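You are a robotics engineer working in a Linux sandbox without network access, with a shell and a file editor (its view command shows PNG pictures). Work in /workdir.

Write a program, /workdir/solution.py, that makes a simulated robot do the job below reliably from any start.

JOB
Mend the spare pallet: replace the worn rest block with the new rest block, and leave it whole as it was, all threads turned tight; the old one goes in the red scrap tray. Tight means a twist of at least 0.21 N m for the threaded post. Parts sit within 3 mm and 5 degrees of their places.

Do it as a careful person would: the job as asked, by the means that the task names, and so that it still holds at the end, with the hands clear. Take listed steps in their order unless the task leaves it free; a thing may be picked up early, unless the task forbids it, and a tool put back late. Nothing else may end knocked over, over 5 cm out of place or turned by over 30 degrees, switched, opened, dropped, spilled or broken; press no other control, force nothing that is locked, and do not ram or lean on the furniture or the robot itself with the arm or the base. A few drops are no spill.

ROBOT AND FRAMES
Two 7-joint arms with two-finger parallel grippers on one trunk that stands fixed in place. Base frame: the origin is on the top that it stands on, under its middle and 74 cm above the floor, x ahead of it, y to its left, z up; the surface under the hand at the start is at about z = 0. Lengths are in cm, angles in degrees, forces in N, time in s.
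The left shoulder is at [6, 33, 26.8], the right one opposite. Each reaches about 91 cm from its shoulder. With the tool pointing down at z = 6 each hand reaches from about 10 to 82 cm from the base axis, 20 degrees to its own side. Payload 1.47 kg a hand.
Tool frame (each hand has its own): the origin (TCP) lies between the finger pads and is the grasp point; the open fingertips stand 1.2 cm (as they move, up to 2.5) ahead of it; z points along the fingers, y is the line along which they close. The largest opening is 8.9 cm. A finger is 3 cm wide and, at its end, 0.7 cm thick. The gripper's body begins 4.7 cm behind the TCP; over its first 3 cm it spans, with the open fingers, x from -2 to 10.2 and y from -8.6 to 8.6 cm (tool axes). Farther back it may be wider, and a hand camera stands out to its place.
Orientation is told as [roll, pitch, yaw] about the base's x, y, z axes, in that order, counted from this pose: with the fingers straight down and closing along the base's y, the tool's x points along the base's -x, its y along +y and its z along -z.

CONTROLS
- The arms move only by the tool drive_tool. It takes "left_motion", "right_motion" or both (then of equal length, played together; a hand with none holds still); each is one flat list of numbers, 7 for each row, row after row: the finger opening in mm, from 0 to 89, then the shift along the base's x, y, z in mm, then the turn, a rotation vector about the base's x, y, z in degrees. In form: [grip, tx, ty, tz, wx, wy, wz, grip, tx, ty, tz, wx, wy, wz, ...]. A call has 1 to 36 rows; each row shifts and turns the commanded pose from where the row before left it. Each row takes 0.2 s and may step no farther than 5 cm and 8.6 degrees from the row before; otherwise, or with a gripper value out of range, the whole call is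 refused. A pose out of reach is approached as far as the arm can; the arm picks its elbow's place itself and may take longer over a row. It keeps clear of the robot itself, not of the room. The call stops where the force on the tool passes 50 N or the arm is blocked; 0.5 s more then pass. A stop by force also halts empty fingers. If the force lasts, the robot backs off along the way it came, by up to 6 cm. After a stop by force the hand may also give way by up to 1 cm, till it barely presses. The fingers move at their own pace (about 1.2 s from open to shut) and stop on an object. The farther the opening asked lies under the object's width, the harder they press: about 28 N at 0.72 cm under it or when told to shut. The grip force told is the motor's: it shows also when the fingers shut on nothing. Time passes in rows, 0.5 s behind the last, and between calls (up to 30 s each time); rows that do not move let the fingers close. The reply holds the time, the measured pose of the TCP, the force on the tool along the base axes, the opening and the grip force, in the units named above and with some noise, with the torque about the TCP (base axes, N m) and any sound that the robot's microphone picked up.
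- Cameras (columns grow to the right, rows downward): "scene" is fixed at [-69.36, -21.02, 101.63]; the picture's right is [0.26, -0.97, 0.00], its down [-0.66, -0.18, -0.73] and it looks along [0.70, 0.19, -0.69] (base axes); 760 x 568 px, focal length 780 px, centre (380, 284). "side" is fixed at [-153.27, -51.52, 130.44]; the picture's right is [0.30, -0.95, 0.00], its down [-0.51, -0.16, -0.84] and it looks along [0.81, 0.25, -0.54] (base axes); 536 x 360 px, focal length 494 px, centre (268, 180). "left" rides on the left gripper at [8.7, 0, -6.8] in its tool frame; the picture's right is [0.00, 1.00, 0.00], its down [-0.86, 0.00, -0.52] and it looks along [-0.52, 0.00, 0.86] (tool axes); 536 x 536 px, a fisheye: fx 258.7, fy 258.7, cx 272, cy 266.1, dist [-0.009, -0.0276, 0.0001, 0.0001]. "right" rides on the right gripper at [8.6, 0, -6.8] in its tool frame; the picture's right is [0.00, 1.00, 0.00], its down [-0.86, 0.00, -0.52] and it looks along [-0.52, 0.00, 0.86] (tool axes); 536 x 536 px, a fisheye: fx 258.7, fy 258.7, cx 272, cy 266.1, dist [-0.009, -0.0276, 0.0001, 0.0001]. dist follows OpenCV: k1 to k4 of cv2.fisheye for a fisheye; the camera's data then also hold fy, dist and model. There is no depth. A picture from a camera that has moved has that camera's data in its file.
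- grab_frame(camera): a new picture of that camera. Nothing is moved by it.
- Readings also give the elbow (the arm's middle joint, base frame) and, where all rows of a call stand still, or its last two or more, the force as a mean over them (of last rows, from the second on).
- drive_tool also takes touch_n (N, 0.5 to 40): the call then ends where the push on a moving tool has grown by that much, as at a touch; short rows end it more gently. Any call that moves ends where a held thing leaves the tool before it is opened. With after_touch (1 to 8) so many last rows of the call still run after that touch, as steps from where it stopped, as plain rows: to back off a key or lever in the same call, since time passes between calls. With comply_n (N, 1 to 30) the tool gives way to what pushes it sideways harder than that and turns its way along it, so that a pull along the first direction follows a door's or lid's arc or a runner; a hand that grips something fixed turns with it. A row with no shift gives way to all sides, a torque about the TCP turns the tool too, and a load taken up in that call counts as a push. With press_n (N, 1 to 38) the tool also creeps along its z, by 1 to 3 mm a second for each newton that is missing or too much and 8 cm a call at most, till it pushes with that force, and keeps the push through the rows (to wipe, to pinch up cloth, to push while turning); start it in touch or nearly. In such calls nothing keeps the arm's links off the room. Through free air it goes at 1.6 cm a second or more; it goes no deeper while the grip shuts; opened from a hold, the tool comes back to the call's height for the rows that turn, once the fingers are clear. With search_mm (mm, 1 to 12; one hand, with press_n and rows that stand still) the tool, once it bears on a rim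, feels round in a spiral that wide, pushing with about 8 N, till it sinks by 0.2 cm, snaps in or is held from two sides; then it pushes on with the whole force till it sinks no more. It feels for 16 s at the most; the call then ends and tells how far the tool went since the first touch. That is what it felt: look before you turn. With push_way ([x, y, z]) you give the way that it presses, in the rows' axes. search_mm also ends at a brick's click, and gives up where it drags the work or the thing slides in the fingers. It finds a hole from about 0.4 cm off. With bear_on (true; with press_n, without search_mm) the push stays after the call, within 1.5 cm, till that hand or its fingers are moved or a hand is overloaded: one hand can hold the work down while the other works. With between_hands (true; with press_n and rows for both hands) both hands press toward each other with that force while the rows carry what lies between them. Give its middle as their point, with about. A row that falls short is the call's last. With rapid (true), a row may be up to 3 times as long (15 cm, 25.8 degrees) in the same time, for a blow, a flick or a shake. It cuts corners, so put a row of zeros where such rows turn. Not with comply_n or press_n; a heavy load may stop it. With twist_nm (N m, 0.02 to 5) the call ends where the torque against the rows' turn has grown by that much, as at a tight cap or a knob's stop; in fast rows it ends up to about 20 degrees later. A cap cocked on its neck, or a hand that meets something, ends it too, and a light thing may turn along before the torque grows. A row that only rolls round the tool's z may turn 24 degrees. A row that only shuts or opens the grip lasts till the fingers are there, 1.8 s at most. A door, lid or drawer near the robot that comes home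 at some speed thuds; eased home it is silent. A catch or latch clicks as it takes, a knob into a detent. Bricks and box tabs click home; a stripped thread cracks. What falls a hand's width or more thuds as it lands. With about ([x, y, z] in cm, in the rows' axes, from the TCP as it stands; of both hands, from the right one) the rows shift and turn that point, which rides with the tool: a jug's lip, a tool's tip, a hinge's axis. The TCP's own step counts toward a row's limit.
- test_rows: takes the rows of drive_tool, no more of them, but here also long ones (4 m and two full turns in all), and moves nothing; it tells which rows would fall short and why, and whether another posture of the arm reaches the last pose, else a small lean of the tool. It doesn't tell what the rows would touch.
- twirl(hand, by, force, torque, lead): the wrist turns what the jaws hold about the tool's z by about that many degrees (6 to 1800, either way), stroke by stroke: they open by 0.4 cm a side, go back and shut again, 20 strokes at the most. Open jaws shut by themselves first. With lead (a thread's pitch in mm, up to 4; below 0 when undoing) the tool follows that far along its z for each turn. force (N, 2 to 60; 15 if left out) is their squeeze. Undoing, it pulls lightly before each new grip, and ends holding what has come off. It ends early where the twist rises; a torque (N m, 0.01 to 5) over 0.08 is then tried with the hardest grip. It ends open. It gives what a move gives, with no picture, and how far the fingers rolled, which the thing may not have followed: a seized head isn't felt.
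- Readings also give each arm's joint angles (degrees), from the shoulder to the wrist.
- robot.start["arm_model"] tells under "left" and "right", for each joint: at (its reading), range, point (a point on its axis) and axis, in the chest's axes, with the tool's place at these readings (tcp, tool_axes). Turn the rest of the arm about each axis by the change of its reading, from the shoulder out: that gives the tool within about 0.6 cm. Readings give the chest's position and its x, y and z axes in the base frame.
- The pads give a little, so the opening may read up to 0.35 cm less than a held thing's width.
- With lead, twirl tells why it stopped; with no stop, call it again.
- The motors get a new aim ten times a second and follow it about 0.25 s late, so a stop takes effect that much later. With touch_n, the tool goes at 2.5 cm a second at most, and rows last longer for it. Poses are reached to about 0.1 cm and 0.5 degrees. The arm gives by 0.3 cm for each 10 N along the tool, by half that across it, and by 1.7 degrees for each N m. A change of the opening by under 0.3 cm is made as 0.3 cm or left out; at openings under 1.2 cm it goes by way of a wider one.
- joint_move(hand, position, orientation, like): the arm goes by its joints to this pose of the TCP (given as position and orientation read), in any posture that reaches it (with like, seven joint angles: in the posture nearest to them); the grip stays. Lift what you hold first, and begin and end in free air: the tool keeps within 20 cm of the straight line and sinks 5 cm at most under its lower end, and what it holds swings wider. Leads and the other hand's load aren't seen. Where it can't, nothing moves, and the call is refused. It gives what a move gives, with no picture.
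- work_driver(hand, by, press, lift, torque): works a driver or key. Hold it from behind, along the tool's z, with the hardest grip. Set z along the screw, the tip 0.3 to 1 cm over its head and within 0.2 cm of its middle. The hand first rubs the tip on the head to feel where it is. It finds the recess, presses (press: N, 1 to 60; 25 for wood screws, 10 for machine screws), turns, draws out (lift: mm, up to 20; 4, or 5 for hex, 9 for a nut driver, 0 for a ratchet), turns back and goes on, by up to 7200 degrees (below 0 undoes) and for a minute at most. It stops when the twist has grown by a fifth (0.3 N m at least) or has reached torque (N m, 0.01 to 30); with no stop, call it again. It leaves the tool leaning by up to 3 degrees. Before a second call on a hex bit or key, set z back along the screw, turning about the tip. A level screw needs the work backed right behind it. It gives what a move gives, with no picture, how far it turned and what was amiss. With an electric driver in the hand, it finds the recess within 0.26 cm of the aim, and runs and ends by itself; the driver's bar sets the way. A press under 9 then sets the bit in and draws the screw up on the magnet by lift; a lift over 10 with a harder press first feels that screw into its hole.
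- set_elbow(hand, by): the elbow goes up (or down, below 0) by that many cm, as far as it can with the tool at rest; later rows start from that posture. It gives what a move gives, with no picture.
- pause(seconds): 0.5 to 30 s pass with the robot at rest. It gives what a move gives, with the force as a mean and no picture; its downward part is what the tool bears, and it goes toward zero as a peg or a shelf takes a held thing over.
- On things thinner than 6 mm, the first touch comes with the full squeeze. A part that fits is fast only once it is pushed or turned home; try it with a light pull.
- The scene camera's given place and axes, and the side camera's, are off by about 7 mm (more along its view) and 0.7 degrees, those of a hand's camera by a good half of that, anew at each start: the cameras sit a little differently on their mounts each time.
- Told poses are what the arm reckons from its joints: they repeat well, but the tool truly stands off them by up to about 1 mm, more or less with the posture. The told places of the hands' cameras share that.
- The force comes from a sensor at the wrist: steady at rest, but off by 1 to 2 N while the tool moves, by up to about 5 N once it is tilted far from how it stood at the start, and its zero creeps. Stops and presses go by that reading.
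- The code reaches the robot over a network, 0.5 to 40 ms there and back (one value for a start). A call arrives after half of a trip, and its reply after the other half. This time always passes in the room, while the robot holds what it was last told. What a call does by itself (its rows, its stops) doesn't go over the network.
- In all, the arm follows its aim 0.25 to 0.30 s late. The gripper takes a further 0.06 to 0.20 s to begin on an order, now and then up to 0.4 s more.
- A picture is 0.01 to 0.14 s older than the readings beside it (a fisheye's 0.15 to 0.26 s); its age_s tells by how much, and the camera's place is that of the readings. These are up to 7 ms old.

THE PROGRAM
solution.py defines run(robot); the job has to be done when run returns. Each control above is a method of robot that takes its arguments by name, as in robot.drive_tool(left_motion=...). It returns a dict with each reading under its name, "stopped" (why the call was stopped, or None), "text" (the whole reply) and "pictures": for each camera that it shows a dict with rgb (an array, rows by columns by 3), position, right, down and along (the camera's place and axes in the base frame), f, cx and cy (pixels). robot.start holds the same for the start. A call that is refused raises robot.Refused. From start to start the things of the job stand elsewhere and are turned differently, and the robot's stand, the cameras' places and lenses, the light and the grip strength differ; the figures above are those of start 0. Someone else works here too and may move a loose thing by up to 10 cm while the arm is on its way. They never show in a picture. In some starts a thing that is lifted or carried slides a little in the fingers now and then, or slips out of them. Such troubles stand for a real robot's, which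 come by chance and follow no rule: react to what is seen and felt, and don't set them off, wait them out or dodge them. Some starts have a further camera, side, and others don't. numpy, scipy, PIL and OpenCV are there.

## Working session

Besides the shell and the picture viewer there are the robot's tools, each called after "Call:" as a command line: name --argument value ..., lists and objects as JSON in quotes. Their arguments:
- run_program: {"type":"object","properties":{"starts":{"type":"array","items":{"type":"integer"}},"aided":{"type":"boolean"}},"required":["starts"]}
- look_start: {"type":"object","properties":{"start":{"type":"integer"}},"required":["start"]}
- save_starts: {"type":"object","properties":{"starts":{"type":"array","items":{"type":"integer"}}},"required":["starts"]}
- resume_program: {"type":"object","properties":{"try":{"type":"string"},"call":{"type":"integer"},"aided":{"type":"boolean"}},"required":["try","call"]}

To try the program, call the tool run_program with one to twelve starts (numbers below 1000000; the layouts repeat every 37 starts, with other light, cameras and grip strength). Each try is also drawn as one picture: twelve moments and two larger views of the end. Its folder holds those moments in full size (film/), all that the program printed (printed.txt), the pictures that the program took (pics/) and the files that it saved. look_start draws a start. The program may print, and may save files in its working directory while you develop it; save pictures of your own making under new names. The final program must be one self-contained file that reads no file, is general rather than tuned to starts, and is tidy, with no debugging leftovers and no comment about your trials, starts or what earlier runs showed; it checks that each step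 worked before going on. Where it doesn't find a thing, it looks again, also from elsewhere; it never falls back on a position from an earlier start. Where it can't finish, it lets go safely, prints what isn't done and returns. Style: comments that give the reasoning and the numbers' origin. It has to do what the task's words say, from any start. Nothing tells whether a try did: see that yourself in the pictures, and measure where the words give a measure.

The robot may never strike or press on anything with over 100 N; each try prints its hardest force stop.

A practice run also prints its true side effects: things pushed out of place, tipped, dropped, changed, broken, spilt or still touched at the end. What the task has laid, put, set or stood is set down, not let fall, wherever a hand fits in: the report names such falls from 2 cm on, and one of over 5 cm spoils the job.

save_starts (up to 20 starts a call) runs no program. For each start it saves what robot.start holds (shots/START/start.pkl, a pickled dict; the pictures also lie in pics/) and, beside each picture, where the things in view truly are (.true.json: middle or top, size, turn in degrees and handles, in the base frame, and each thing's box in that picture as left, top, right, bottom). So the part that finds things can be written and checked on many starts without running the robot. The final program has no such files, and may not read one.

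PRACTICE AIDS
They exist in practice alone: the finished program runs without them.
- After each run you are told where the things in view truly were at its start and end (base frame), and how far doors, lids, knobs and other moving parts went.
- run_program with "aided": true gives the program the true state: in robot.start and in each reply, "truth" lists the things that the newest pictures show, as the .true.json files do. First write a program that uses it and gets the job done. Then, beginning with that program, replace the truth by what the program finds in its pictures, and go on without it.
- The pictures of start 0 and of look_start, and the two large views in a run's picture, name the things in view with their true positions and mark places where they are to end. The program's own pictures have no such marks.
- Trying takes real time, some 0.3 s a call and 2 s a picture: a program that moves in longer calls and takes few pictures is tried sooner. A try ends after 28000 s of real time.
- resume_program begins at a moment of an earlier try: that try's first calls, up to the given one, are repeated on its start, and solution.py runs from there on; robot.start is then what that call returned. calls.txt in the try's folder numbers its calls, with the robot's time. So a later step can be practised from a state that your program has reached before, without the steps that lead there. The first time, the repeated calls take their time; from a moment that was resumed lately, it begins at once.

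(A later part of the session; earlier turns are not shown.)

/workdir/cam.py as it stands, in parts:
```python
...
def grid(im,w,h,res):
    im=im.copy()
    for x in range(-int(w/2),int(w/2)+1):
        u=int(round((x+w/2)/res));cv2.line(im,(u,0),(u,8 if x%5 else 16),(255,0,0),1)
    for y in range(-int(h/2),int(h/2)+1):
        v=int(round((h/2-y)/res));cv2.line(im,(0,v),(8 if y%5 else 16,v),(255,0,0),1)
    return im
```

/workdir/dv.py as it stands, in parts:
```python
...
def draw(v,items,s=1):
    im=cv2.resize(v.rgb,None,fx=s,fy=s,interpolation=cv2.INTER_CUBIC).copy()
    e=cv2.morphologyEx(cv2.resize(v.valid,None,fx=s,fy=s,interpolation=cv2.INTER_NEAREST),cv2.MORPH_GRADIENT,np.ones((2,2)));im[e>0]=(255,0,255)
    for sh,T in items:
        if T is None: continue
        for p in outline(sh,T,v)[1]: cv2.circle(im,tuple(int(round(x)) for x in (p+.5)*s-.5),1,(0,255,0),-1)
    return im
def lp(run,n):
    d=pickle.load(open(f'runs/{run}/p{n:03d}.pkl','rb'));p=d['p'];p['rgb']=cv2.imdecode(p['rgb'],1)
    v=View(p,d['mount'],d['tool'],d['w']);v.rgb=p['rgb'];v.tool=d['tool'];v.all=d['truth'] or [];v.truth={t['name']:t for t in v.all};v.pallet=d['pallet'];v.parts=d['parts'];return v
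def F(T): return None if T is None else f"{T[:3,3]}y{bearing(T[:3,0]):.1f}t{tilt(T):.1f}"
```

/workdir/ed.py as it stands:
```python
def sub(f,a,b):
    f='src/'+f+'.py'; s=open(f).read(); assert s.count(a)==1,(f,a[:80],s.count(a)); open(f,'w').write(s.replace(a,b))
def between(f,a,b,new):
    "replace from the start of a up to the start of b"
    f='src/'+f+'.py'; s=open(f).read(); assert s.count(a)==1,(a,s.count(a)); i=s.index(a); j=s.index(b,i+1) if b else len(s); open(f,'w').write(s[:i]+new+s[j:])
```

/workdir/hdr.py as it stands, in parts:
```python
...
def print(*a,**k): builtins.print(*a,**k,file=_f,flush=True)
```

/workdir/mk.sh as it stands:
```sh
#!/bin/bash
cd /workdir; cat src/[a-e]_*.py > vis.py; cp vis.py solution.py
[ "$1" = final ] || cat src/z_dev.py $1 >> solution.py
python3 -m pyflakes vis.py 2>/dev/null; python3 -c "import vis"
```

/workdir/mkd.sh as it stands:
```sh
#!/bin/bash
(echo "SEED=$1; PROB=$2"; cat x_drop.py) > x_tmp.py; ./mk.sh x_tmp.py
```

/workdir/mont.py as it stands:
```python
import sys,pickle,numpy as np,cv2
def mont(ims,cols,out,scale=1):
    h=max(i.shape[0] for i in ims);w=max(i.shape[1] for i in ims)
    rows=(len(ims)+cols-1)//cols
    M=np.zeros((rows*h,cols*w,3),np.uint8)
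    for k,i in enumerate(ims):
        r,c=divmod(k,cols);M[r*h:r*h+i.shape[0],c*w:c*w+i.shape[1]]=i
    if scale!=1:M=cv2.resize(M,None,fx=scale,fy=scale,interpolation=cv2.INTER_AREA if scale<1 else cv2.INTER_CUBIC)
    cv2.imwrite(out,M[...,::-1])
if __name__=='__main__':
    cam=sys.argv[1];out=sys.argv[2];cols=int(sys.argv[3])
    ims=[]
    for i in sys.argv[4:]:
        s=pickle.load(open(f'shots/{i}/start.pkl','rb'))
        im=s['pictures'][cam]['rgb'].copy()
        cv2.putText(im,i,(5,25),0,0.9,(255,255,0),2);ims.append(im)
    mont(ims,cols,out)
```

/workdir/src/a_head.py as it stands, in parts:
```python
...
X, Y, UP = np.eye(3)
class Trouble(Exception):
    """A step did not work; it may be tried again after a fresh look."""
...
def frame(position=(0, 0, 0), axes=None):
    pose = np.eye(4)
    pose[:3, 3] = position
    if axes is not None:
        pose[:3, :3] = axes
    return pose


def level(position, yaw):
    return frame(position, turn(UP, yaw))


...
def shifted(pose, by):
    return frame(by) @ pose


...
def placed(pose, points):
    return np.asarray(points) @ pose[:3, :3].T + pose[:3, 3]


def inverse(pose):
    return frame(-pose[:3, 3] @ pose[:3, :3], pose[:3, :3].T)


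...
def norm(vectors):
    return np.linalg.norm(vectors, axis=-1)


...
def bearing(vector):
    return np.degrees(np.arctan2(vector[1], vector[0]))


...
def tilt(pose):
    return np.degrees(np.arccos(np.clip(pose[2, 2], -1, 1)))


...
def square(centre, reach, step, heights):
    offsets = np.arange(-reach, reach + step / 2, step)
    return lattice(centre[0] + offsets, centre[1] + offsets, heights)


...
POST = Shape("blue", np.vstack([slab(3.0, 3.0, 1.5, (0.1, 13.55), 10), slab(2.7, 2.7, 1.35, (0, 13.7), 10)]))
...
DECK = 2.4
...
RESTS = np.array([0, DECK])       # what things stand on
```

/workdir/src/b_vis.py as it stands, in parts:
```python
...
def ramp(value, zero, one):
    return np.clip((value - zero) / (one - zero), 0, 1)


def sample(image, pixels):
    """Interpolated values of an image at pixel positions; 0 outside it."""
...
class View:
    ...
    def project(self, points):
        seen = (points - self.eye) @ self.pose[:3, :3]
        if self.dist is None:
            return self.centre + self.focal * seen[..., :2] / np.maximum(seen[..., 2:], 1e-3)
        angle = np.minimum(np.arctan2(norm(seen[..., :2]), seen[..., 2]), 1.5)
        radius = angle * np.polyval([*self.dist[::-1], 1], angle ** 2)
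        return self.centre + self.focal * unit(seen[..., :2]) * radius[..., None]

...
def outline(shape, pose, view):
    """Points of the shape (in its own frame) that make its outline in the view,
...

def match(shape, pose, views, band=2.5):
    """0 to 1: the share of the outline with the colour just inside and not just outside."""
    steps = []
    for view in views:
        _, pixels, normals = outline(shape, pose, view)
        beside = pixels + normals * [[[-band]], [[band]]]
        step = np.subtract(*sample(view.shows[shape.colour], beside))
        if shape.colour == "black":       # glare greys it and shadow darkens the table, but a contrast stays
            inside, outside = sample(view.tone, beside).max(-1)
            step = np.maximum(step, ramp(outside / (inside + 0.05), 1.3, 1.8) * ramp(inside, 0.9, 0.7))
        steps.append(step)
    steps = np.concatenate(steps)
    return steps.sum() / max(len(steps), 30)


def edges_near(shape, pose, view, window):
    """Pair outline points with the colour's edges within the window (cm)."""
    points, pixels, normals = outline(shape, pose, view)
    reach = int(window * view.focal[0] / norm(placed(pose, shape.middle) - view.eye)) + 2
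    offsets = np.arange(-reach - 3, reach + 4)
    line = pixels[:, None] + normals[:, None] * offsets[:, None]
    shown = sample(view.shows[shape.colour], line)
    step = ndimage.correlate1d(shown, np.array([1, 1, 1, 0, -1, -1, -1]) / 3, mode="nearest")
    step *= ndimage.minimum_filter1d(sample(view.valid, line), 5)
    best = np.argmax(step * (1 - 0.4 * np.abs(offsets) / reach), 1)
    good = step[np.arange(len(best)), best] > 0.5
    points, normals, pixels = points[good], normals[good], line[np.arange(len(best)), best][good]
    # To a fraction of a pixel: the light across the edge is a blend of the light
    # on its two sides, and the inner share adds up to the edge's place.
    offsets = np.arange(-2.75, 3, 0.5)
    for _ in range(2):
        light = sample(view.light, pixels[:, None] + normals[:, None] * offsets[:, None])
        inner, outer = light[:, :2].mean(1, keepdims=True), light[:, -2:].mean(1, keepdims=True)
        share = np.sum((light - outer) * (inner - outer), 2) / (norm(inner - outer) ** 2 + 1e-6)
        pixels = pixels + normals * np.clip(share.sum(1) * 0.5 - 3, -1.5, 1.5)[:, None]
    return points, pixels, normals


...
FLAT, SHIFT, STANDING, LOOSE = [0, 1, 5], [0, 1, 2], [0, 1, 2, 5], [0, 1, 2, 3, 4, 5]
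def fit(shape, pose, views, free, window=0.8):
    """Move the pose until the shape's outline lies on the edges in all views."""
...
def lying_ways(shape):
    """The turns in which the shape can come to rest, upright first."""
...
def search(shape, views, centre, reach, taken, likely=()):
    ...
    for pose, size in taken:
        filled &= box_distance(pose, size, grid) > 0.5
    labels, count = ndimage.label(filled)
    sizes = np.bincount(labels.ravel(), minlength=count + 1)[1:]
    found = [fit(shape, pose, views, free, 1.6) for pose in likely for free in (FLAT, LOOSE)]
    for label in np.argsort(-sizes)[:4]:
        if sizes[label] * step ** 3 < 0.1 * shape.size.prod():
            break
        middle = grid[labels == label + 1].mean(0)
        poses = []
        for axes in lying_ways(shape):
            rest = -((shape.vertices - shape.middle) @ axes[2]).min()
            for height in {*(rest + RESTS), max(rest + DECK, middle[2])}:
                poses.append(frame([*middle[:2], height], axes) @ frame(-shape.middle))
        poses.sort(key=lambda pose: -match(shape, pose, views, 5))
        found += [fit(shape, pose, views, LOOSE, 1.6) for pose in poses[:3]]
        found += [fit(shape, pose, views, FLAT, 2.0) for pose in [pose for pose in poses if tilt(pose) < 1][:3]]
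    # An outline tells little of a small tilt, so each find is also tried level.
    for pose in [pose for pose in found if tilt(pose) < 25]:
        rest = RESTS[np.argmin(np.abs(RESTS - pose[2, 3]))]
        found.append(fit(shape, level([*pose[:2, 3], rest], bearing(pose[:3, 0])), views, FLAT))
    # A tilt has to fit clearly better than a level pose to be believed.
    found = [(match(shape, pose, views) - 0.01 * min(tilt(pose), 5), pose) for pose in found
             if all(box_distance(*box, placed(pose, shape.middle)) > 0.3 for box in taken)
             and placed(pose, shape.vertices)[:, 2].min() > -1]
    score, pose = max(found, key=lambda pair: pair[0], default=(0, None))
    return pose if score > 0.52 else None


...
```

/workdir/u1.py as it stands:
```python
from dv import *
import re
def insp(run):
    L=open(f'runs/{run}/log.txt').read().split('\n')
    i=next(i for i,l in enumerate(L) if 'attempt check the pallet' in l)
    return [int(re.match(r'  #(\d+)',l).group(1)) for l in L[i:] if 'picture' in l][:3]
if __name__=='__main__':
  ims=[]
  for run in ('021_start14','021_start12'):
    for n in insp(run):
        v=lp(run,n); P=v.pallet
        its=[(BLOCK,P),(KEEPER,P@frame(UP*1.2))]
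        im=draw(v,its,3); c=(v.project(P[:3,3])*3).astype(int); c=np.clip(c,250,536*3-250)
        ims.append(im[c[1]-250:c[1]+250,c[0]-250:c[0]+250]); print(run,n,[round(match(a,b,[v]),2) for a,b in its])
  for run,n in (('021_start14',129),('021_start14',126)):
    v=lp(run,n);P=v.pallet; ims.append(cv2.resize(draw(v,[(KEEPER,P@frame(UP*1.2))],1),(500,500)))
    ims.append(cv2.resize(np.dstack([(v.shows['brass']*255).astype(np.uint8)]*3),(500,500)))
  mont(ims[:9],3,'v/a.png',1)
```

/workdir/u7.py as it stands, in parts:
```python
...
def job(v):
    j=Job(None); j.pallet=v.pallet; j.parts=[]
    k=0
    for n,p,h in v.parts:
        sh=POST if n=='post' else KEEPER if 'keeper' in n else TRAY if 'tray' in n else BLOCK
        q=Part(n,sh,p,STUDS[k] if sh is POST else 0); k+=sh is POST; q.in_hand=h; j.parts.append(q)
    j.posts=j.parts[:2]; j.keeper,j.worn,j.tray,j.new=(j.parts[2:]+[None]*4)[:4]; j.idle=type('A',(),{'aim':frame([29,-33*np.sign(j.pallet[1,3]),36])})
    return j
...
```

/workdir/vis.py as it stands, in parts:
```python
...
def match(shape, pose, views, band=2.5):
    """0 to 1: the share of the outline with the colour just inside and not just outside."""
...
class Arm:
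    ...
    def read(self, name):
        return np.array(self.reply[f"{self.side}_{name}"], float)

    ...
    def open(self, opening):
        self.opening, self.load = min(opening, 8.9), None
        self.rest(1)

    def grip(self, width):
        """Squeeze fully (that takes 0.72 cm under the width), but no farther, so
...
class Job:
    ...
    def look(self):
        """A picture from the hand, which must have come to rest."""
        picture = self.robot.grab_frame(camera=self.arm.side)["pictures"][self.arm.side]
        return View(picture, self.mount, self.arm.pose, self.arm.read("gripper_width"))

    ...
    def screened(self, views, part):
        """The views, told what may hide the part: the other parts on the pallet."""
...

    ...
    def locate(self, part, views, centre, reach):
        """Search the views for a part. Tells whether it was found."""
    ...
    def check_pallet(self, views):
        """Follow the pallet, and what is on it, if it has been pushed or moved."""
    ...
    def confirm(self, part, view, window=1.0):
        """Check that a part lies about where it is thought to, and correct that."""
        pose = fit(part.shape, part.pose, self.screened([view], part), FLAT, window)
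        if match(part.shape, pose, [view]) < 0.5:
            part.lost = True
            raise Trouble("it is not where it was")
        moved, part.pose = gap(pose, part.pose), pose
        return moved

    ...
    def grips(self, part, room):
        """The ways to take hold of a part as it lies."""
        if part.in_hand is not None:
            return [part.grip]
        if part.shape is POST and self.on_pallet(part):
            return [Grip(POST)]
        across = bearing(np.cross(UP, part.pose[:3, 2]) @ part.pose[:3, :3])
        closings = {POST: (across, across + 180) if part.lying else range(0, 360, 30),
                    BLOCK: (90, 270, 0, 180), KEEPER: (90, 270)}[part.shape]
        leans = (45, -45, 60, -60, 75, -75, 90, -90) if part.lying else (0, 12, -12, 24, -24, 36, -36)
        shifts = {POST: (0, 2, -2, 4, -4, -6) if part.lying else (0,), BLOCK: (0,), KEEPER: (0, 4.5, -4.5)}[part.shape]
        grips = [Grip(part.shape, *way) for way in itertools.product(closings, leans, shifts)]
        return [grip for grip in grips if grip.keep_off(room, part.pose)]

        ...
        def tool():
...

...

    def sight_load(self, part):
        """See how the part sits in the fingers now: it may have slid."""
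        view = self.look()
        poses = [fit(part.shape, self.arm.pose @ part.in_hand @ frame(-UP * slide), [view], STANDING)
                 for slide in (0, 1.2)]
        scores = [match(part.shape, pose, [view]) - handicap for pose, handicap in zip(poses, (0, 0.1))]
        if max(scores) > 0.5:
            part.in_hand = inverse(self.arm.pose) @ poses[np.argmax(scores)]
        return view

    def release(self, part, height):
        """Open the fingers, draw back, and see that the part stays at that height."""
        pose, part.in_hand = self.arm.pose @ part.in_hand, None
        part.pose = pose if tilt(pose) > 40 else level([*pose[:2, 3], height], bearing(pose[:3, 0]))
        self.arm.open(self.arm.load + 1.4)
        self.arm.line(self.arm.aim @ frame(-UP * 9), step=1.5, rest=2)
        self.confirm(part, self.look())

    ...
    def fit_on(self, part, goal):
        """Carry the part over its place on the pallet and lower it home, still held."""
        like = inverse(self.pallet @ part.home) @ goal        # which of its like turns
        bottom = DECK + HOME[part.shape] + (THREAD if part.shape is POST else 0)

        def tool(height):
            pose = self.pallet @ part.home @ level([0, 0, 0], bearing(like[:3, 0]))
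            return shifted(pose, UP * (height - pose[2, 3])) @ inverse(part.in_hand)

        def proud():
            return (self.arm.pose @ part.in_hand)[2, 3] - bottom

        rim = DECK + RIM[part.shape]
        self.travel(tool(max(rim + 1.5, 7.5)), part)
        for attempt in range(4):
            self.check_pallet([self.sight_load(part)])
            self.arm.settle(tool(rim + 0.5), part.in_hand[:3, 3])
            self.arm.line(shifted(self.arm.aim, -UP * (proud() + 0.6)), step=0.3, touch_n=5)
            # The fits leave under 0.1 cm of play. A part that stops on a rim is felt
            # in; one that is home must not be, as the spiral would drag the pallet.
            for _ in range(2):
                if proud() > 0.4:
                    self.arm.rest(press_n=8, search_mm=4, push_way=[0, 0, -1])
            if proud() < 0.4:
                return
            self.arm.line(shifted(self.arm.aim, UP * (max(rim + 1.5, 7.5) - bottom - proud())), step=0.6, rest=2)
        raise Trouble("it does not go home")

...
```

```bash
cd /workdir && cat > u18.py <<'E'
from dv import *
from u7 import job
import vis,sys
run=sys.argv[1]; ns=list(map(int,sys.argv[3:]))
vs=[lp(run,n) for n in ns]; j=job(vs[0]); q=getattr(j,sys.argv[2]); q.lost=True
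print([(t['centre'],t['yaw'],t['tilt']) for t in vs[1].all if t['name'].startswith(q.name[:4])])
f0=vis.fit
def f(sh,p,v,free,w=.8):
    r=f0(sh,p,v,free,w); print(len(free),F(p),'->',F(r),round(float(match(sh,r,v)),2)); return r
vis.fit=f
print(j.locate(q,vs,q.middle,20),F(q.pose))
E
python3 u18.py 022_start19 worn 164 167 170 | head -16; python3 u18.py 022_start18 worn 167 170 173 | awk '$NF>0.5 || NR==1'
```

```text
[([39.4, -34.1, 5.7], -45.0, 0)]
3 [ 26.99 -29.59   2.4 ]y-45.2t0.0 -> [ 24.98 -29.66   2.4 ]y-44.7t0.0 0.12
6 [ 26.99 -29.59   2.4 ]y-45.2t0.0 -> [ 25.03 -29.53   2.61]y-46.1t10.2 0.19
3 [ 43.34 -36.84   6.92]y-45.3t0.1 -> [ 43.37 -35.86   6.92]y-25.6t0.1 0.17
6 [ 43.34 -36.84   6.92]y-45.3t0.1 -> [ 43.25 -37.03   8.7 ]y-41.7t21.4 0.22
3 [ 43.34 -36.84   0.  ]y-45.3t0.1 -> [ 41.36 -36.3    0.  ]y-43.2t0.1 0.19
6 [ 43.34 -36.84   0.  ]y-45.3t0.1 -> [ 42.76 -36.98   2.88]y-39.0t8.9 0.23
6 [ 42.63 -32.19   3.75]y60.0t100.0 -> [ 42.94 -32.18   4.96]y60.6t111.5 0.4
6 [ 38.51 -37.09   3.75]y-140.0t100.0 -> [ 37.7  -36.32   0.9 ]y104.1t84.0 0.38
6 [ 41. -35.   0.]y30.0t0.0 -> [ 38.67 -35.32   0.37]y47.0t20.8 0.53
3 [ 41. -35.   0.]y30.0t0.0 -> [ 39.84 -34.25   0.  ]y43.6t0.0 0.34
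3 [ 41. -35.   0.]y60.0t0.0 -> [ 40.4  -34.95   0.  ]y59.9t0.0 0.25
3 [ 41. -35.   0.]y90.0t0.0 -> [ 39.84 -34.26   0.  ]y43.3t0.0 0.35
3 [ 24.98 -29.66   2.4 ]y-44.7t0.0 -> [ 25.04 -29.94   2.4 ]y-34.4t0.0 0.07
3 [ 25.03 -29.53   2.4 ]y-46.1t0.0 -> [ 25.02 -29.4    2.4 ]y-50.4t0.0 0.06
3 [ 43.37 -35.86   2.4 ]y-25.6t0.0 -> [ 42.42 -36.83   2.4 ]y-39.5t0.0 0.19
[([18.6, -9.0, 3.7], 113.0, 0)]
3 [17.69 -6.68  0.  ]y120.0t0.0 -> [18.68 -8.94  0.  ]y113.3t0.0 0.69
3 [17.69 -6.68  0.  ]y105.0t0.0 -> [18.68 -8.94  0.  ]y113.3t0.0 0.69
6 [18.36 -8.4   3.75]y120.0t100.0 -> [17.62 -6.77  5.43]y117.4t113.7 0.53
6 [ 19.98 -11.22   0.  ]y105.0t0.0 -> [18.6  -8.96  0.51]y113.2t6.5 0.77
3 [ 19.98 -11.22   0.  ]y105.0t0.0 -> [18.68 -8.94  0.  ]y113.3t0.0 0.69
3 [ 19.98 -11.22   0.  ]y90.0t0.0 -> [18.68 -8.94  0.  ]y113.3t0.0 0.69
3 [ 19.98 -11.22   0.  ]y120.0t0.0 -> [18.68 -8.94  0.  ]y113.3t0.0 0.69
3 [18.68 -8.94  0.  ]y113.3t0.0 -> [18.68 -8.94  0.  ]y113.3t0.0 0.69
3 [18.68 -8.94  0.  ]y113.3t0.0 -> [18.68 -8.94  0.  ]y113.3t0.0 0.69
3 [18.6  -8.96  0.  ]y113.2t0.0 -> [18.68 -8.94  0.  ]y113.3t0.0 0.69
3 [18.68 -8.94  0.  ]y113.3t0.0 -> [18.68 -8.94  0.  ]y113.3t0.0 0.69
3 [18.68 -8.94  0.  ]y113.3t0.0 -> [18.68 -8.94  0.  ]y113.3t0.0 0.69
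3 [18.68 -8.94  0.  ]y113.3t0.0 -> [18.68 -8.94  0.  ]y113.3t0.0 0.69
True [18.6  -8.96  0.51]y113.2t6.5
```

```bash
cd /workdir && python3 - <<'E'
from ed import *
between('b_vis','def match(','def edges_near(','''def match(shape, pose, views, band=2.5, shifts=np.zeros(3)):
    """0 to 1: the share of the outline with the colour just inside and not just
    outside. With an array of small shifts of the pose, one share for each."""
    steps = []
    for view in views:
        points, _, normals = outline(shape, pose, view)
        pixels = view.project(placed(pose, points) + shifts[..., None, :])
        beside = np.stack([pixels - band * normals, pixels + band * normals])
        step = np.subtract(*sample(view.shows[shape.colour], beside))
        if shape.colour == "black":       # glare greys it and shadow darkens the table, but a contrast stays
            inside, outside = sample(view.tone[..., 2], beside)
            step = np.maximum(step, ramp(outside / (inside + 0.05), 1.3, 1.8) * ramp(inside, 0.9, 0.7))
        steps.append(step)
    steps = np.concatenate(steps, -1)
    return steps.sum(-1) / max(steps.shape[-1], 30)


''')
between('b_vis','        middle = grid[labels == label + 1].mean(0)','    # A tilt has to fit clearly','''        # Glare and dark neighbours put a clump's middle up to 2.5 cm off.
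        middle, tries = grid[labels == label + 1].mean(0), []
        for axes in lying_ways(shape):
            rest = -((shape.vertices - shape.middle) @ axes[2]).min()
            pose = frame([*middle[:2], rest], axes) @ frame(-shape.middle)
            shifts = square((0, 0), 2.4, step, [*RESTS, max(middle[2] - rest, DECK / 2)]).reshape(-1, 3)
            scores = match(shape, pose, views, 4, shifts)
            tries.append((scores.max(), shifted(pose, shifts[np.argmax(scores)])))
        tries.sort(key=lambda pair: -pair[0])
        found += [fit(shape, pose, views, LOOSE, 1.2) for _, pose in tries[:3]]
    # An outline tells little of a small tilt, so each find is also tried level.
    for pose in [pose for pose in found if tilt(pose) < 25]:
        rest = RESTS[np.argmin(np.abs(RESTS - pose[2, 3]))]
        pose = level([*pose[:2, 3], rest], bearing(pose[:3, 0]))
        found += [fit(shape, pose, views, free) for free in (FLAT, STANDING)]
''')
sub('b_vis','sample(view.tone[..., 2], beside)','sample(view.tone, beside).max(-1)')
E
./mk.sh; time python3 u17.py | awk '$NF>0.25 || /False/ || /block/ || /t1[0-9]/'
```

```text
018_start2 470 post True t77 true t103 err 0.3
020_start10 285 post True t12 true t13 err 0.1
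020_start15 135 keeper plate True t0 true t0 err 0.1
021_start13 121 post True t0 true t0 err 0.0
021_start14 134 keeper plate True t0 true t0 err 0.0
022_start15 201 keeper plate True t0 true t0 err 0.2
022_start15 277 post False t0 true t0 err 12.2
022_start16 180 new block True t0 true t0 err 0.0
022_start17 202 keeper plate True t0 true t0 err 0.2
022_start17 278 post False t0 true t0 err 12.2
022_start18 167 worn block True t0 true t0 err 0.4
022_start19 164 worn block True t0 true t0 err 0.0
022_start21 141 keeper plate True t11 true t15 err 0.2
022_start22 206 keeper plate True t0 true t180 err 0.3
022_start7 182 new block True t0 true t0 err 0.1
023_start25 156 keeper plate True t0 true t16 err 0.7
023_start29 125 post True t73 true t108 err 0.2
023_start30 160 keeper plate True t0 true t16 err 0.7
023_start31 82 post False t0 true t0 err 22.8
024_start33 176 new block True t0 true t0 err 0.2
024_start62 173 new block True t0 true t0 err 0.2
real	1m20.976s
user	1m20.745s
sys	0m0.143s
```

```bash
cd /workdir && cat > u19.py <<'E'
from dv import *
from u7 import job
import re,sys,collections
out=collections.defaultdict(list)
for f in sorted(glob.glob('runs/%s_*/log.txt'%sys.argv[1])):
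    run=f.split('/')[1]; n=None
    for l in open(f):
        m=re.match(r'  #(\d+) picture',l)
        if m: n=int(m.group(1))
        m=re.match(r'< confirm <(.*?) \[([^\]]*)\]y(\S+)t(\S+)>',l)
        if m and float(m.group(4))<1:
            v=lp(run,n); j=job(v); at=np.array(m.group(2).split(),float)
            q=min([p for p in j.parts if p.name==m.group(1)],key=lambda p:norm(p.pose[:3,3]-at))
            T=level(at,float(m.group(3))); out[q.name].append((round(float(match(q.shape,T,j.screened([v],q))),2),run[4:],n))
for k,o in out.items():
    o.sort(); print(k,len(o),np.median([x[0] for x in o]),o[:5])
E
python3 u19.py '02[1-4]'
```

```text
post 425 0.97 [(0.61, 'start6', 306), (0.63, 'start36', 497), (0.64, 'start36', 307), (0.66, 'start36', 310), (0.66, 'start36', 430)]
keeper plate 158 0.94 [(0.74, 'start19', 136), (0.76, 'start6', 187), (0.77, 'start7', 197), (0.78, 'start1', 196), (0.8, 'start3', 200)]
worn block 52 0.86 [(0.76, 'start14', 238), (0.77, 'start16', 160), (0.78, 'start17', 158), (0.79, 'start11', 162), (0.79, 'start15', 159)]
scrap tray 25 0.85 [(0.7, 'start24', 155), (0.75, 'start15', 154), (0.76, 'start3', 154), (0.79, 'start12', 155), (0.79, 'start15', 155)]
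new block 73 0.97 [(0.71, 'start62', 188), (0.74, 'start33', 220), (0.78, 'start33', 168), (0.78, 'start9', 169), (0.79, 'start32', 171)]
```

```bash
cd /workdir && python3 - <<'E'
from dv import *
vs=[lp('021_start6',306),lp('024_start36',497),lp('024_start36',307)]
mont([v.rgb[100:500,100:440] for v in vs]+[np.dstack([(v.shows['blue']*255).astype(np.uint8)]*3)[100:500,100:440] for v in vs],6,'v/a.png',1)
E
```

```text
(no output)
```

View /workdir/v/a.png

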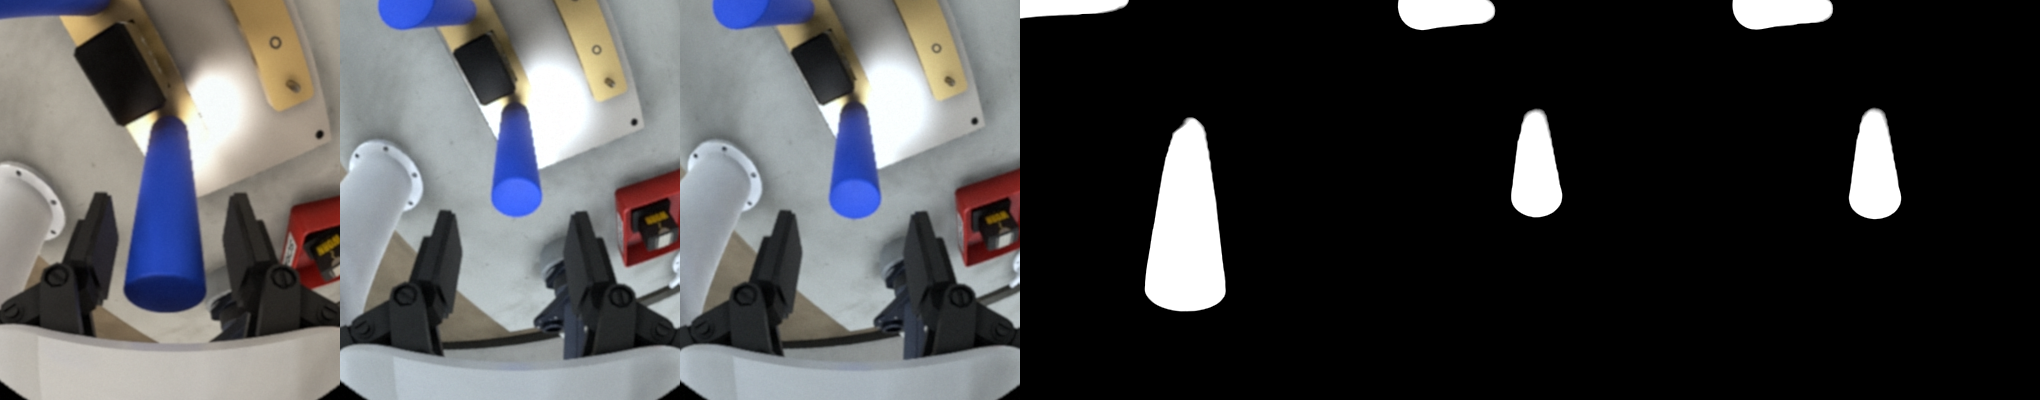

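```bash
cd /workdir && python3 - <<'E'
from ed import *
sub('e_job','''        if match(part.shape, pose, [view]) < 0.5:
''','''        if match(part.shape, pose, [view], 4) < 0.5:      # glare can eat 3 pixels of an edge
''')
E
for f in runs/*/log.txt; do grep -q DROP $f && [ $f != runs/022_start19/log.txt ] && continue; n=$(grep -n -m1 -E 'slipped|left the tool' $f | cut -d: -f1); [ -n "$n" ] && { echo "== $f"; sed -n "$((n-4)),$((n+1))p" $f | grep '^  #.* t[0-9]' | sed -e 's/ q \[[^]]*\]//; s/, / /g' | cut -c1-260; grep -A14 -m1 '^> recover' $f | grep -E '^< search' | head -1| cut -c1-100; }; done
```

```text
== runs/017_start2/log.txt
  #112 t193.1 n3 [22.59 18.19 16.98] [0.1 -0.3 8.4] F [-0.32 -1.31 0.4] T 0.01 w 2.92 24.5 
  #113 t197.0 n17 [22.61 18.15 17.38] [0.3 -0.1 -91.4] F [1.08 -1.24 -1.08] T 0.01 w 2.92 25.2 
  #114 t198.0 n2 touch_n=12 [22.63 18.22 18.29] [0.0 0.0 -91.4] F [4.3 0.2 -2.5] T 0.01 w 3.08 2.7 
< search = [22.55 18.21  5.15]y-39.4t0.2  
== runs/020_start15/log.txt
  #127 t219.9 n17 touch_n=5 [26.82 22.7 5.78] [-0.2 0.0 -134.7] F [0.22 -0.27 0.01] T 0.0 w 7.56 0.1 
  #129 t221.8 n3 [26.94 22.59 5.86] [0.0 0.1 -134.8] F [1.01 -2.06 1.03] T -0.01 w 5.4 27.5 
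  #130 t224.7 n13 touch_n=12 [26.82 22.77 11.35] [-0.1 0.1 -134.7] F [0.0 -0.4 -0.2] T -0.01 w 4.37 0.1 STOP row 13 (left hand): the held thing left the tool; the commanded pose is now the
< search = [34.22 15.86  3.26]y40.1t24.3  
== runs/021_start13/log.txt
  #114 t203.2 n3 [31.28 -33.77 16.91] [0.0 0.1 48.2] F [0.61 -0.6 0.2] T 0.02 w 2.95 25.7 
  #115 t207.1 n17 [31.28 -33.72 17.3] [-0.3 0.1 -52.0] F [-0.04 0.08 -1.14] T 0.0 w 2.95 25.0 
  #116 t208.1 n2 touch_n=12 [31.29 -33.73 18.38] [-0.3 0.1 -52.0] F [-1.2 -1.0 0.6] T 0.0 w 2.95 7.5 
< search = [ 31.32 -33.79   5.19]y-0.0t0.1  
== runs/021_start23/log.txt
  #133 t235.2 n13 touch_n=12 [19.88 15.26 11.73] [0.1 -0.2 45.2] F [0.0 -0.1 -1.9] T -0.01 w 5.41 28.0 
  #135 t242.2 n31 [26.93 45.28 3.65] [0.5 -0.3 -150.2] F [-0.28 -0.18 -0.22] T 0.0 w 4.35 0.1 STOP row 31 (left hand): the held thing left the tool; the commanded pose is now the
< search = [26.87 44.94 -0.01]y28.1t3.8  
== runs/022_start19/log.txt
  #156 t257.0 n4 touch_n=12 [26.96 -29.56 9.04] [0.2 0.1 135.1] F [0.4 -0.1 -1.8] T -0.01 w 3.4 27.3 
  #157 t258.1 n3 [26.98 -29.58 11.61] [0.2 0.1 135.1] F [0.6 0.4 -1.8] T 0.0 w 3.4 27.5 
  #159 t260.9 n24 [43.34 -36.74 12.0] [0.2 -0.1 135.0] F [0.1 0.4 0.1] T 0.0 w 2.37 0.1 STOP row 12 (right hand): the held thing left the tool; the commanded pose is now th
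< search = None  cpu1.4
```

```bash
cd /workdir && python3 - <<'E'
import glob,re,numpy as np
for f in sorted(glob.glob('runs/02[0-4]_*/log.txt')):
    T=open(f).read(); out=[]; z=None
    for l in T.split('\n'):
        m=re.match(r'< (take|sight_load) <(\w+).*hand \[([^\]]*)\]',l)
        if m:
            v=np.array(m.group(3).split(),float)
            if m.group(1)=='take': z=v; 
            else: out.append(f"{m.group(2)[:1]}{v[2]-z[2]:+.1f}")
        m=re.match(r'  #\d+ t\S+ n\d+ touch_n=3 \[([^\]]*)\]',l)
        if m and z is not None: out.append(f"d{float(m.group(1).split(',')[2])-z[2]:+.1f}")
    if len(out)>5 and any(abs(float(o[1:]))>.35 for i,o in enumerate(out) if not (o[0]=='d' and i==3)): print(f[5:-8],'D' if 'DROP' in T else ' ',*out)
E
```

```text
020_start0   d+0.2 d+0.2 d+0.1 d+0.4 n-0.0 k+0.0 p+0.0 p+0.5
020_start10   d+0.1 d+0.1 d+0.1 d+0.4 n-0.0 k-0.0 p-0.1 p+0.6 p-0.0
020_start4   d+0.2 d+0.4 d+0.1 d+0.5 n+0.1 k-0.0 p+0.6 p-0.1
021_start11   d+0.2 d+0.2 d+0.5 d+0.4 n-0.1 k+0.2 p+0.5 p+0.4
021_start12   d+0.2 d+1.2 d+0.1 d+0.4 n+0.0 k-0.0 p+0.0 p-0.0
021_start13   d+0.2 d+0.7 d+0.2 d+0.4 n+0.3 k-0.0 p-0.1 p+0.3
021_start14   d+0.2 d+0.2 d+0.4 d+0.4 n-0.1 k-0.0 p-0.0 p-0.1
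021_start23   d+0.2 d+0.4 d+0.2 d+0.8 n+1.0 k+0.0 p+0.1 p+0.0
021_start3   d+0.3 d+0.4 d+0.1 d+0.4 n+0.2 k+0.3 p+0.0 p-0.0
022_start16 D d+0.4 d+0.1 d+0.1 d+0.4 k-0.1 p+2.8 p-0.1
022_start7 D d+0.2 d+0.2 d+0.3 d+0.5 k+0.2 p+2.4 p+2.2 p-0.0
023_start26 D d+0.3 d-1.2 p+0.0 d-1.1 d-8.1 d+5.1 d+0.1
024_start20   d+0.2 d+0.3 d+0.6 d+0.8 n-0.1 k-0.0 p-0.0 p+0.6
024_start24   d+0.1 d+0.4 d+0.1 d+0.4 n-0.1 k-0.1 p-0.0 p-0.1
024_start32   d+0.4 d+0.2 d+0.1 d+0.4 n-0.1 k+0.0 p-0.1 p+0.1
```

```bash
cd /workdir && for r in 023_start25 023_start31; do n=$(grep -n -m1 'fell short' runs/$r/log.txt | cut -d: -f1); sed -n "$((n-4)),$((n+16))p" runs/$r/log.txt | grep -v test_rows | sed -e 's/, / /g' | cut -c1-230; echo; done
```

```text
DROP take post 0.3 [35.11 34.58  7.23]y-153.3t0.3
  #66 t104.0 n2 [35.16 34.6 18.93] [0.0 0.0 -66.5] F [0.35 0.04 0.0] T 0.0 w 3.03 27.8 q [-12 -34 8 154 5 60 106] 
  #68 t107.2 n13 [51.13 37.5 14.46] [-0.5 0.7 -93.2] F [-4.95 -0.11 19.44] T 0.03 w 3.07 27.4 q [-12 3 6 128 -1 50 82] 
TROUBLE the arm fell short
!! set_down the arm fell short
> let_go
  #69 t109.1 n7 touch_n=12 [50.88 37.34 15.43] [0.4 0.3 -93.1] F [0.36 -0.73 -0.22] T 0.01 w 3.07 27.8 q [-12 2 6 128 0 50 82] 
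  #70 picture
< sight_load <post [31.2  33.66  5.67]y-135.1t0.0 hand [ 0.01 -0.05 11.7 ]y-93.3t179.7> = view  
< choose <post [50.91 37.41  3.73]y-179.8t0.2 hand [ 0.01 -0.05 11.7 ]y-93.3t179.7> = (<grip w3.0 [ 0.   0.  11.7] lean0 c0.0> [50.97 37.4   0.  ]y180.0t0.0)  
> set_down <post [50.91 37.41  3.73]y-179.8t0.2 hand [ 0.01 -0.05 11.7 ]y-93.3t179.7> [50.97 37.4   0.  ]y180.0t0.0
  #74 t110.7 n4 [51.32 37.56 14.47] [0.0 0.2 -93.5] F [-3.45 0.36 20.15] T 0.02 w 3.07 28.0 q [-12 4 6 128 -1 49 81] 
TROUBLE the arm fell short
!! set_down the arm fell short
  #75 t111.7 n36 touch_n=3 [51.32 37.56 14.46] [0.0 0.4 -93.4] F [-0.4 -0.3 0.6] T 0.01 w 3.07 28.0 q [-12 3 6 128 -1 49 82] STOP row 2 (left hand): the force on the tool changed by as much as was asked; the c
  #76 t112.8 n1 [51.32 37.56 14.45] [0.0 0.4 -93.4] F [-0.02 -0.29 -0.06] T 0.0 w 4.48 0.1 q [-12 3 6 128 -1 49 82] 
  #77 t116.0 n13 touch_n=15 [51.3 37.59 20.4] [0.0 0.4 -93.4] F [0.9 0.0 0.2] T 0.0 w 4.48 0.1 q [-12 -1 6 122 0 59 81] 

DROP take post 0.5 [29.54 34.67  6.75]y-124.0t0.1
  #68 t109.8 n2 [29.7 34.68 18.45] [0.1 -0.3 -46.0] F [0.03 -0.07 0.58] T 0.01 w 3.23 28.0 q [-2 -48 -2 163 -1 65 131] 
  #70 t112.0 n8 [29.0 42.24 15.13] [0.1 -0.6 -72.3] F [-7.42 8.99 33.4] T -0.27 w 3.14 27.8 q [-5 -44 -18 165 -14 58 97] 
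TROUBLE the arm fell short
!! set_down the arm fell short
> let_go
  #71 t114.0 n7 touch_n=12 [28.59 41.77 15.44] [0.1 -0.2 -71.9] F [-0.23 0.0 -0.73] T 0.0 w 2.94 26.0 q [-4 -46 -18 165 -14 60 99] 
  #72 picture
< sight_load <post [27.61 30.16  5.67]y-135.6t0.0 hand [ 0.16 -0.13 11.7 ]y-102.0t179.7> = view  
< choose <post [28.45 41.85  3.74]y-149.9t0.1 hand [ 0.16 -0.13 11.7 ]y-102.0t179.7> = (<grip w3.0 [ 0.   0.  11.7] lean0 c0.0> [28.44 41.88  0.  ]y-150.0t0.0)  
> set_down <post [28.45 41.85  3.74]y-149.9t0.1 hand [ 0.16 -0.13 11.7 ]y-102.0t179.7> [28.44 41.88  0.  ]y-150.0t0.0
  #76 t115.7 n4 [28.9 42.25 14.89] [0.0 -0.6 -72.5] F [-8.47 8.4 32.4] T -0.29 w 3.04 27.4 q [-4 -44 -19 165 -14 58 97] 
TROUBLE the arm fell short
!! set_down the arm fell short
  #77 t116.7 n36 touch_n=3 [28.99 42.27 14.62] [0.1 -0.6 -72.6] F [-0.1 0.1 -0.7] T 0.0 w 2.91 25.5 q [-5 -43 -19 166 -14 57 97] STOP row 2 (left hand): the force on the tool changed by as much as was asked; the c
  #78 t117.9 n1 [28.97 42.27 14.72] [0.2 -0.5 -72.5] F [-0.19 0.19 -0.06] T 0.01 w 4.22 0.0 q [-5 -44 -18 166 -14 57 97] 
  #79 t120.8 n12 touch_n=15 [28.97 42.24 20.75] [0.2 -0.5 -72.5] F [-0.1 -0.1 0.4] T 0.01 w 4.29 0.0 q [-5 -48 -16 158 -12 70 97] 
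```

```bash
cd /workdir && python3 - <<'E'
from ed import *
sub('e_job','''        poses = [fit(part.shape, self.arm.pose @ part.in_hand @ frame(-UP * slide), [view], STANDING)
                 for slide in (0, 1.2)]
        scores = [match(part.shape, pose, [view]) - handicap for pose, handicap in zip(poses, (0, 0.1))]
''','''        slides = (0, 1.2, 2.4, 3.6) if part.shape is POST else (0, 1.2)       # as far as the pads still hold it
        poses = [fit(part.shape, self.arm.pose @ part.in_hand @ frame(-UP * slide), [view], STANDING)
                 for slide in slides]
        scores = [match(part.shape, pose, [view]) - 0.05 * bool(slide) for pose, slide in zip(poses, slides)]
''')
E
./mk.sh; python3 - <<'E'
from dv import *
from u7 import job
import re
def sl(run,n):
    v=lp(run,n); j=job(v); q=[p for p in j.parts if p.in_hand is not None][0]; h=q.in_hand
    j.look=lambda:v; j.arm=type('A',(),{'pose':v.tool}); j.sight_load(q); return q.name,(q.in_hand-h)[:3,3]
print(sl('023_start25',70),sl('023_start31',72))
k=0
for f in sorted(glob.glob('runs/02[1-4]_*/log.txt')):
    run=f.split('/')[1]
    for l in open(f):
        m=re.match(r'  #(\d+) picture',l)
        if m: n=int(m.group(1))
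        m=re.match(r'< sight_load <(\w+).*hand \[([^\]]*)\]',l)
        if m:
            v=lp(run,n); h=[p[2] for p in v.parts if p[2] is not None][0]; nm,d=sl(run,n); k+=1
            e=h[:3,3]+d-np.array(m.group(2).split(),float)
            if norm(e)>.1: print(run,n,nm,d,e)
print(k)
E
./mkd.sh 1 "(0.35,0.5,0.5,0.5,0.5,0.35)"
```

```text
('post', array([0., 0., 0.])) ('post', array([0., 0., 0.]))
022_start16 275 post [-0.09  0.01 -0.02] [-0.13 -0.    0.08]
024_start36 267 post [ 0.34  0.19 -0.11] [-0.12  0.01  0.07]
88
```

```bash
cd /workdir && python3 - <<'E'
from dv import *
from u7 import job
ims=[]
for run,n in (('023_start25',70),('023_start31',72)):
    v=lp(run,n); j=job(v); q=[p for p in j.parts if p.in_hand is not None][0]
    P=[fit(POST,v.tool@q.in_hand@frame(-UP*s),[v],fr) for fr in (STANDING,LOOSE) for s in (0,1.2,2.4,3.6)]
    print([(F(p),round(float(match(POST,p,[v])),2)) for p in P],[t for t in v.all if 'thre' in t['name']][0]['centre'])
    ims.append(draw(v,[(POST,P[2])]))
mont(ims,2,'v/a.png',1)
E
```

```text
[('[50.15 38.07  4.27]y-179.8t0.2', 0.26), ('[50.12 37.79  3.89]y-179.8t0.2', 0.24), ('[49.76 36.48 -0.04]y-179.8t0.2', 0.33), ('[49.78 36.58  0.24]y-179.8t0.2', 0.32), ('[49.47 36.9   1.07]y179.6t8.1', 1.0), ('[49.48 36.9   1.08]y179.6t8.1', 1.0), ('[49.47 36.91  1.06]y179.6t8.0', 1.0), ('[49.47 36.9   1.09]y179.6t8.1', 1.0)] [50.3, 37.7, 7.9]
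[('[29.44 39.02  1.04]y-149.9t0.1', 0.27), ('[29.41 39.05  1.06]y-149.9t0.1', 0.27), ('[29.42 39.04  1.06]y-149.9t0.1', 0.26), ('[28.77 41.95  0.17]y-149.9t0.1', 0.05), ('[30.05 36.04  2.96]y-152.2t22.7', 1.0), ('[30.02 36.21  3.6 ]y-152.3t25.3', 0.99), ('[29.18 36.98  2.72]y-152.1t18.3', 0.63), ('[31.9  42.13  0.6 ]y-148.0t15.9', 0.05)] [29.4, 38.9, 9.5]
```

View /workdir/v/a.png

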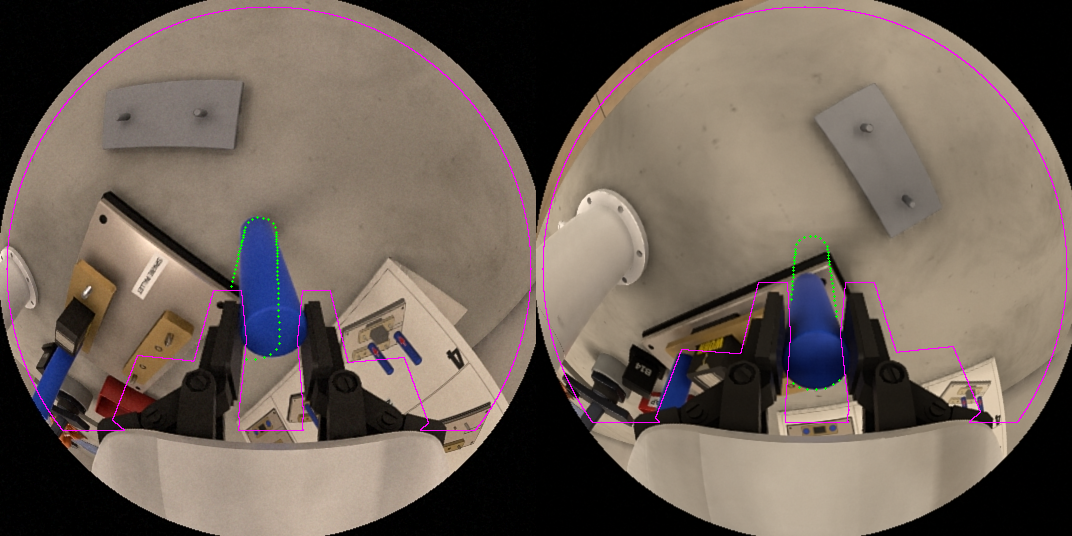

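```bash
cd /workdir && python3 - <<'E'
from ed import *
between('e_job','    def sight_load(','    def release(','''    def sight_load(self, part):
        """See how the part sits in the fingers now: it may have slid or tipped."""
        view, found = self.look(), []
        for slide, free in itertools.product((0, 1.2, 2.4) if part.shape is POST else (0, 1.2), (STANDING, LOOSE)):
            pose = fit(part.shape, self.arm.pose @ part.in_hand @ frame(-UP * slide), [view], free)
            # The more has changed, the better it has to fit to be believed.
            found.append((match(part.shape, pose, [view], 3) - 0.05 * bool(slide) - 0.2 * (free is LOOSE), pose))
        score, pose = max(found, key=lambda pair: pair[0])
        if score > 0.5:
            part.in_hand = inverse(self.arm.pose) @ pose
        return view

''')
sub('e_job','''            return [part.grip]
''','''            part.grip.tool = inverse(part.in_hand)
            return [part.grip]
''')
sub('e_job','''            self.check_pallet([self.sight_load(part)])
''','''            self.check_pallet([self.sight_load(part)])
            if part.shape is POST and tilt(part.in_hand) < 176:
                raise Trouble("it has tipped in the fingers")
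''')
E
./mk.sh; cat > u20.py <<'E'
from dv import *
from u7 import job
import re
def sl(run,n):
    v=lp(run,n); j=job(v); q=[p for p in j.parts if p.in_hand is not None][0]; h=q.in_hand
    j.look=lambda:v; j.arm=type('A',(),{'pose':v.tool}); j.sight_load(q); return q.name,(q.in_hand-h)[:3,3],tilt(inverse(h)@q.in_hand)
k=0
for f in sorted(glob.glob('runs/02[1-4]_*/log.txt')):
    run=f.split('/')[1]
    for l in open(f):
        m=re.match(r'  #(\d+) picture',l)
        if m: n=int(m.group(1))
        m=re.match(r'< sight_load <(\w+).*hand \[([^\]]*)\]',l)
        if m:
            v=lp(run,n); h=[p[2] for p in v.parts if p[2] is not None][0]; nm,d,t=sl(run,n); k+=1
            e=h[:3,3]+d-np.array(m.group(2).split(),float)
            if norm(e)>.1 or t>1: print(run,n,nm,d,e,round(t,1))
print(k)
E
python3 u20.py; ./mkd.sh 1 "(0.35,0.5,0.5,0.5,0.5,0.35)"
```

```text
022_start16 225 post [-0.13 -0.18  2.08] [ 0.09  0.   -0.76] 0.1
022_start16 275 post [-0.09  0.01 -0.02] [-0.13 -0.    0.08] 0.2
023_start25 70 post [-0.6  -1.43  2.64] [-0.6  -1.43  2.64] 8.3
023_start31 72 post [-6.02 -0.29  0.8 ] [-6.02 -0.29  0.8 ] 22.7
88
```

```bash
cd /workdir && python3 - <<'E'
from dv import *
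from u7 import job
v=lp('022_start16',225); j=job(v); q=[p for p in j.parts if p.in_hand is not None][0]
P=[fit(POST,v.tool@q.in_hand@frame(-UP*s),[v],fr) for fr in (STANDING,LOOSE) for s in (0,1.2,2.4,3.6)]
for p in P: print(F(p),round(float(match(POST,p,[v],3)),2),round(float(match(POST,p,[v],1.5)),2))
print([(t['centre'],t['tilt']) for t in v.all if 'thre' in t['name']])
E
```

```text
[ 22.87 -25.49   5.29]y-24.9t0.4 0.9 0.72
[ 22.51 -25.36   6.28]y-24.9t0.4 0.95 0.55
[ 22.79 -25.46   6.05]y-24.9t0.4 0.96 0.72
[ 22.79 -25.46   6.04]y-24.9t0.4 0.96 0.72
[ 22.58 -25.39   6.08]y-24.9t1.1 0.96 0.64
[ 22.66 -25.43   5.89]y-24.9t2.0 0.96 0.7
[ 22.66 -25.43   5.88]y-24.9t2.1 0.96 0.7
[ 22.63 -25.41   5.97]y-24.9t1.7 0.97 0.69
[([22.8, -25.5, 12.9], 1), ([49.0, -37.5, 6.9], 0)]
```

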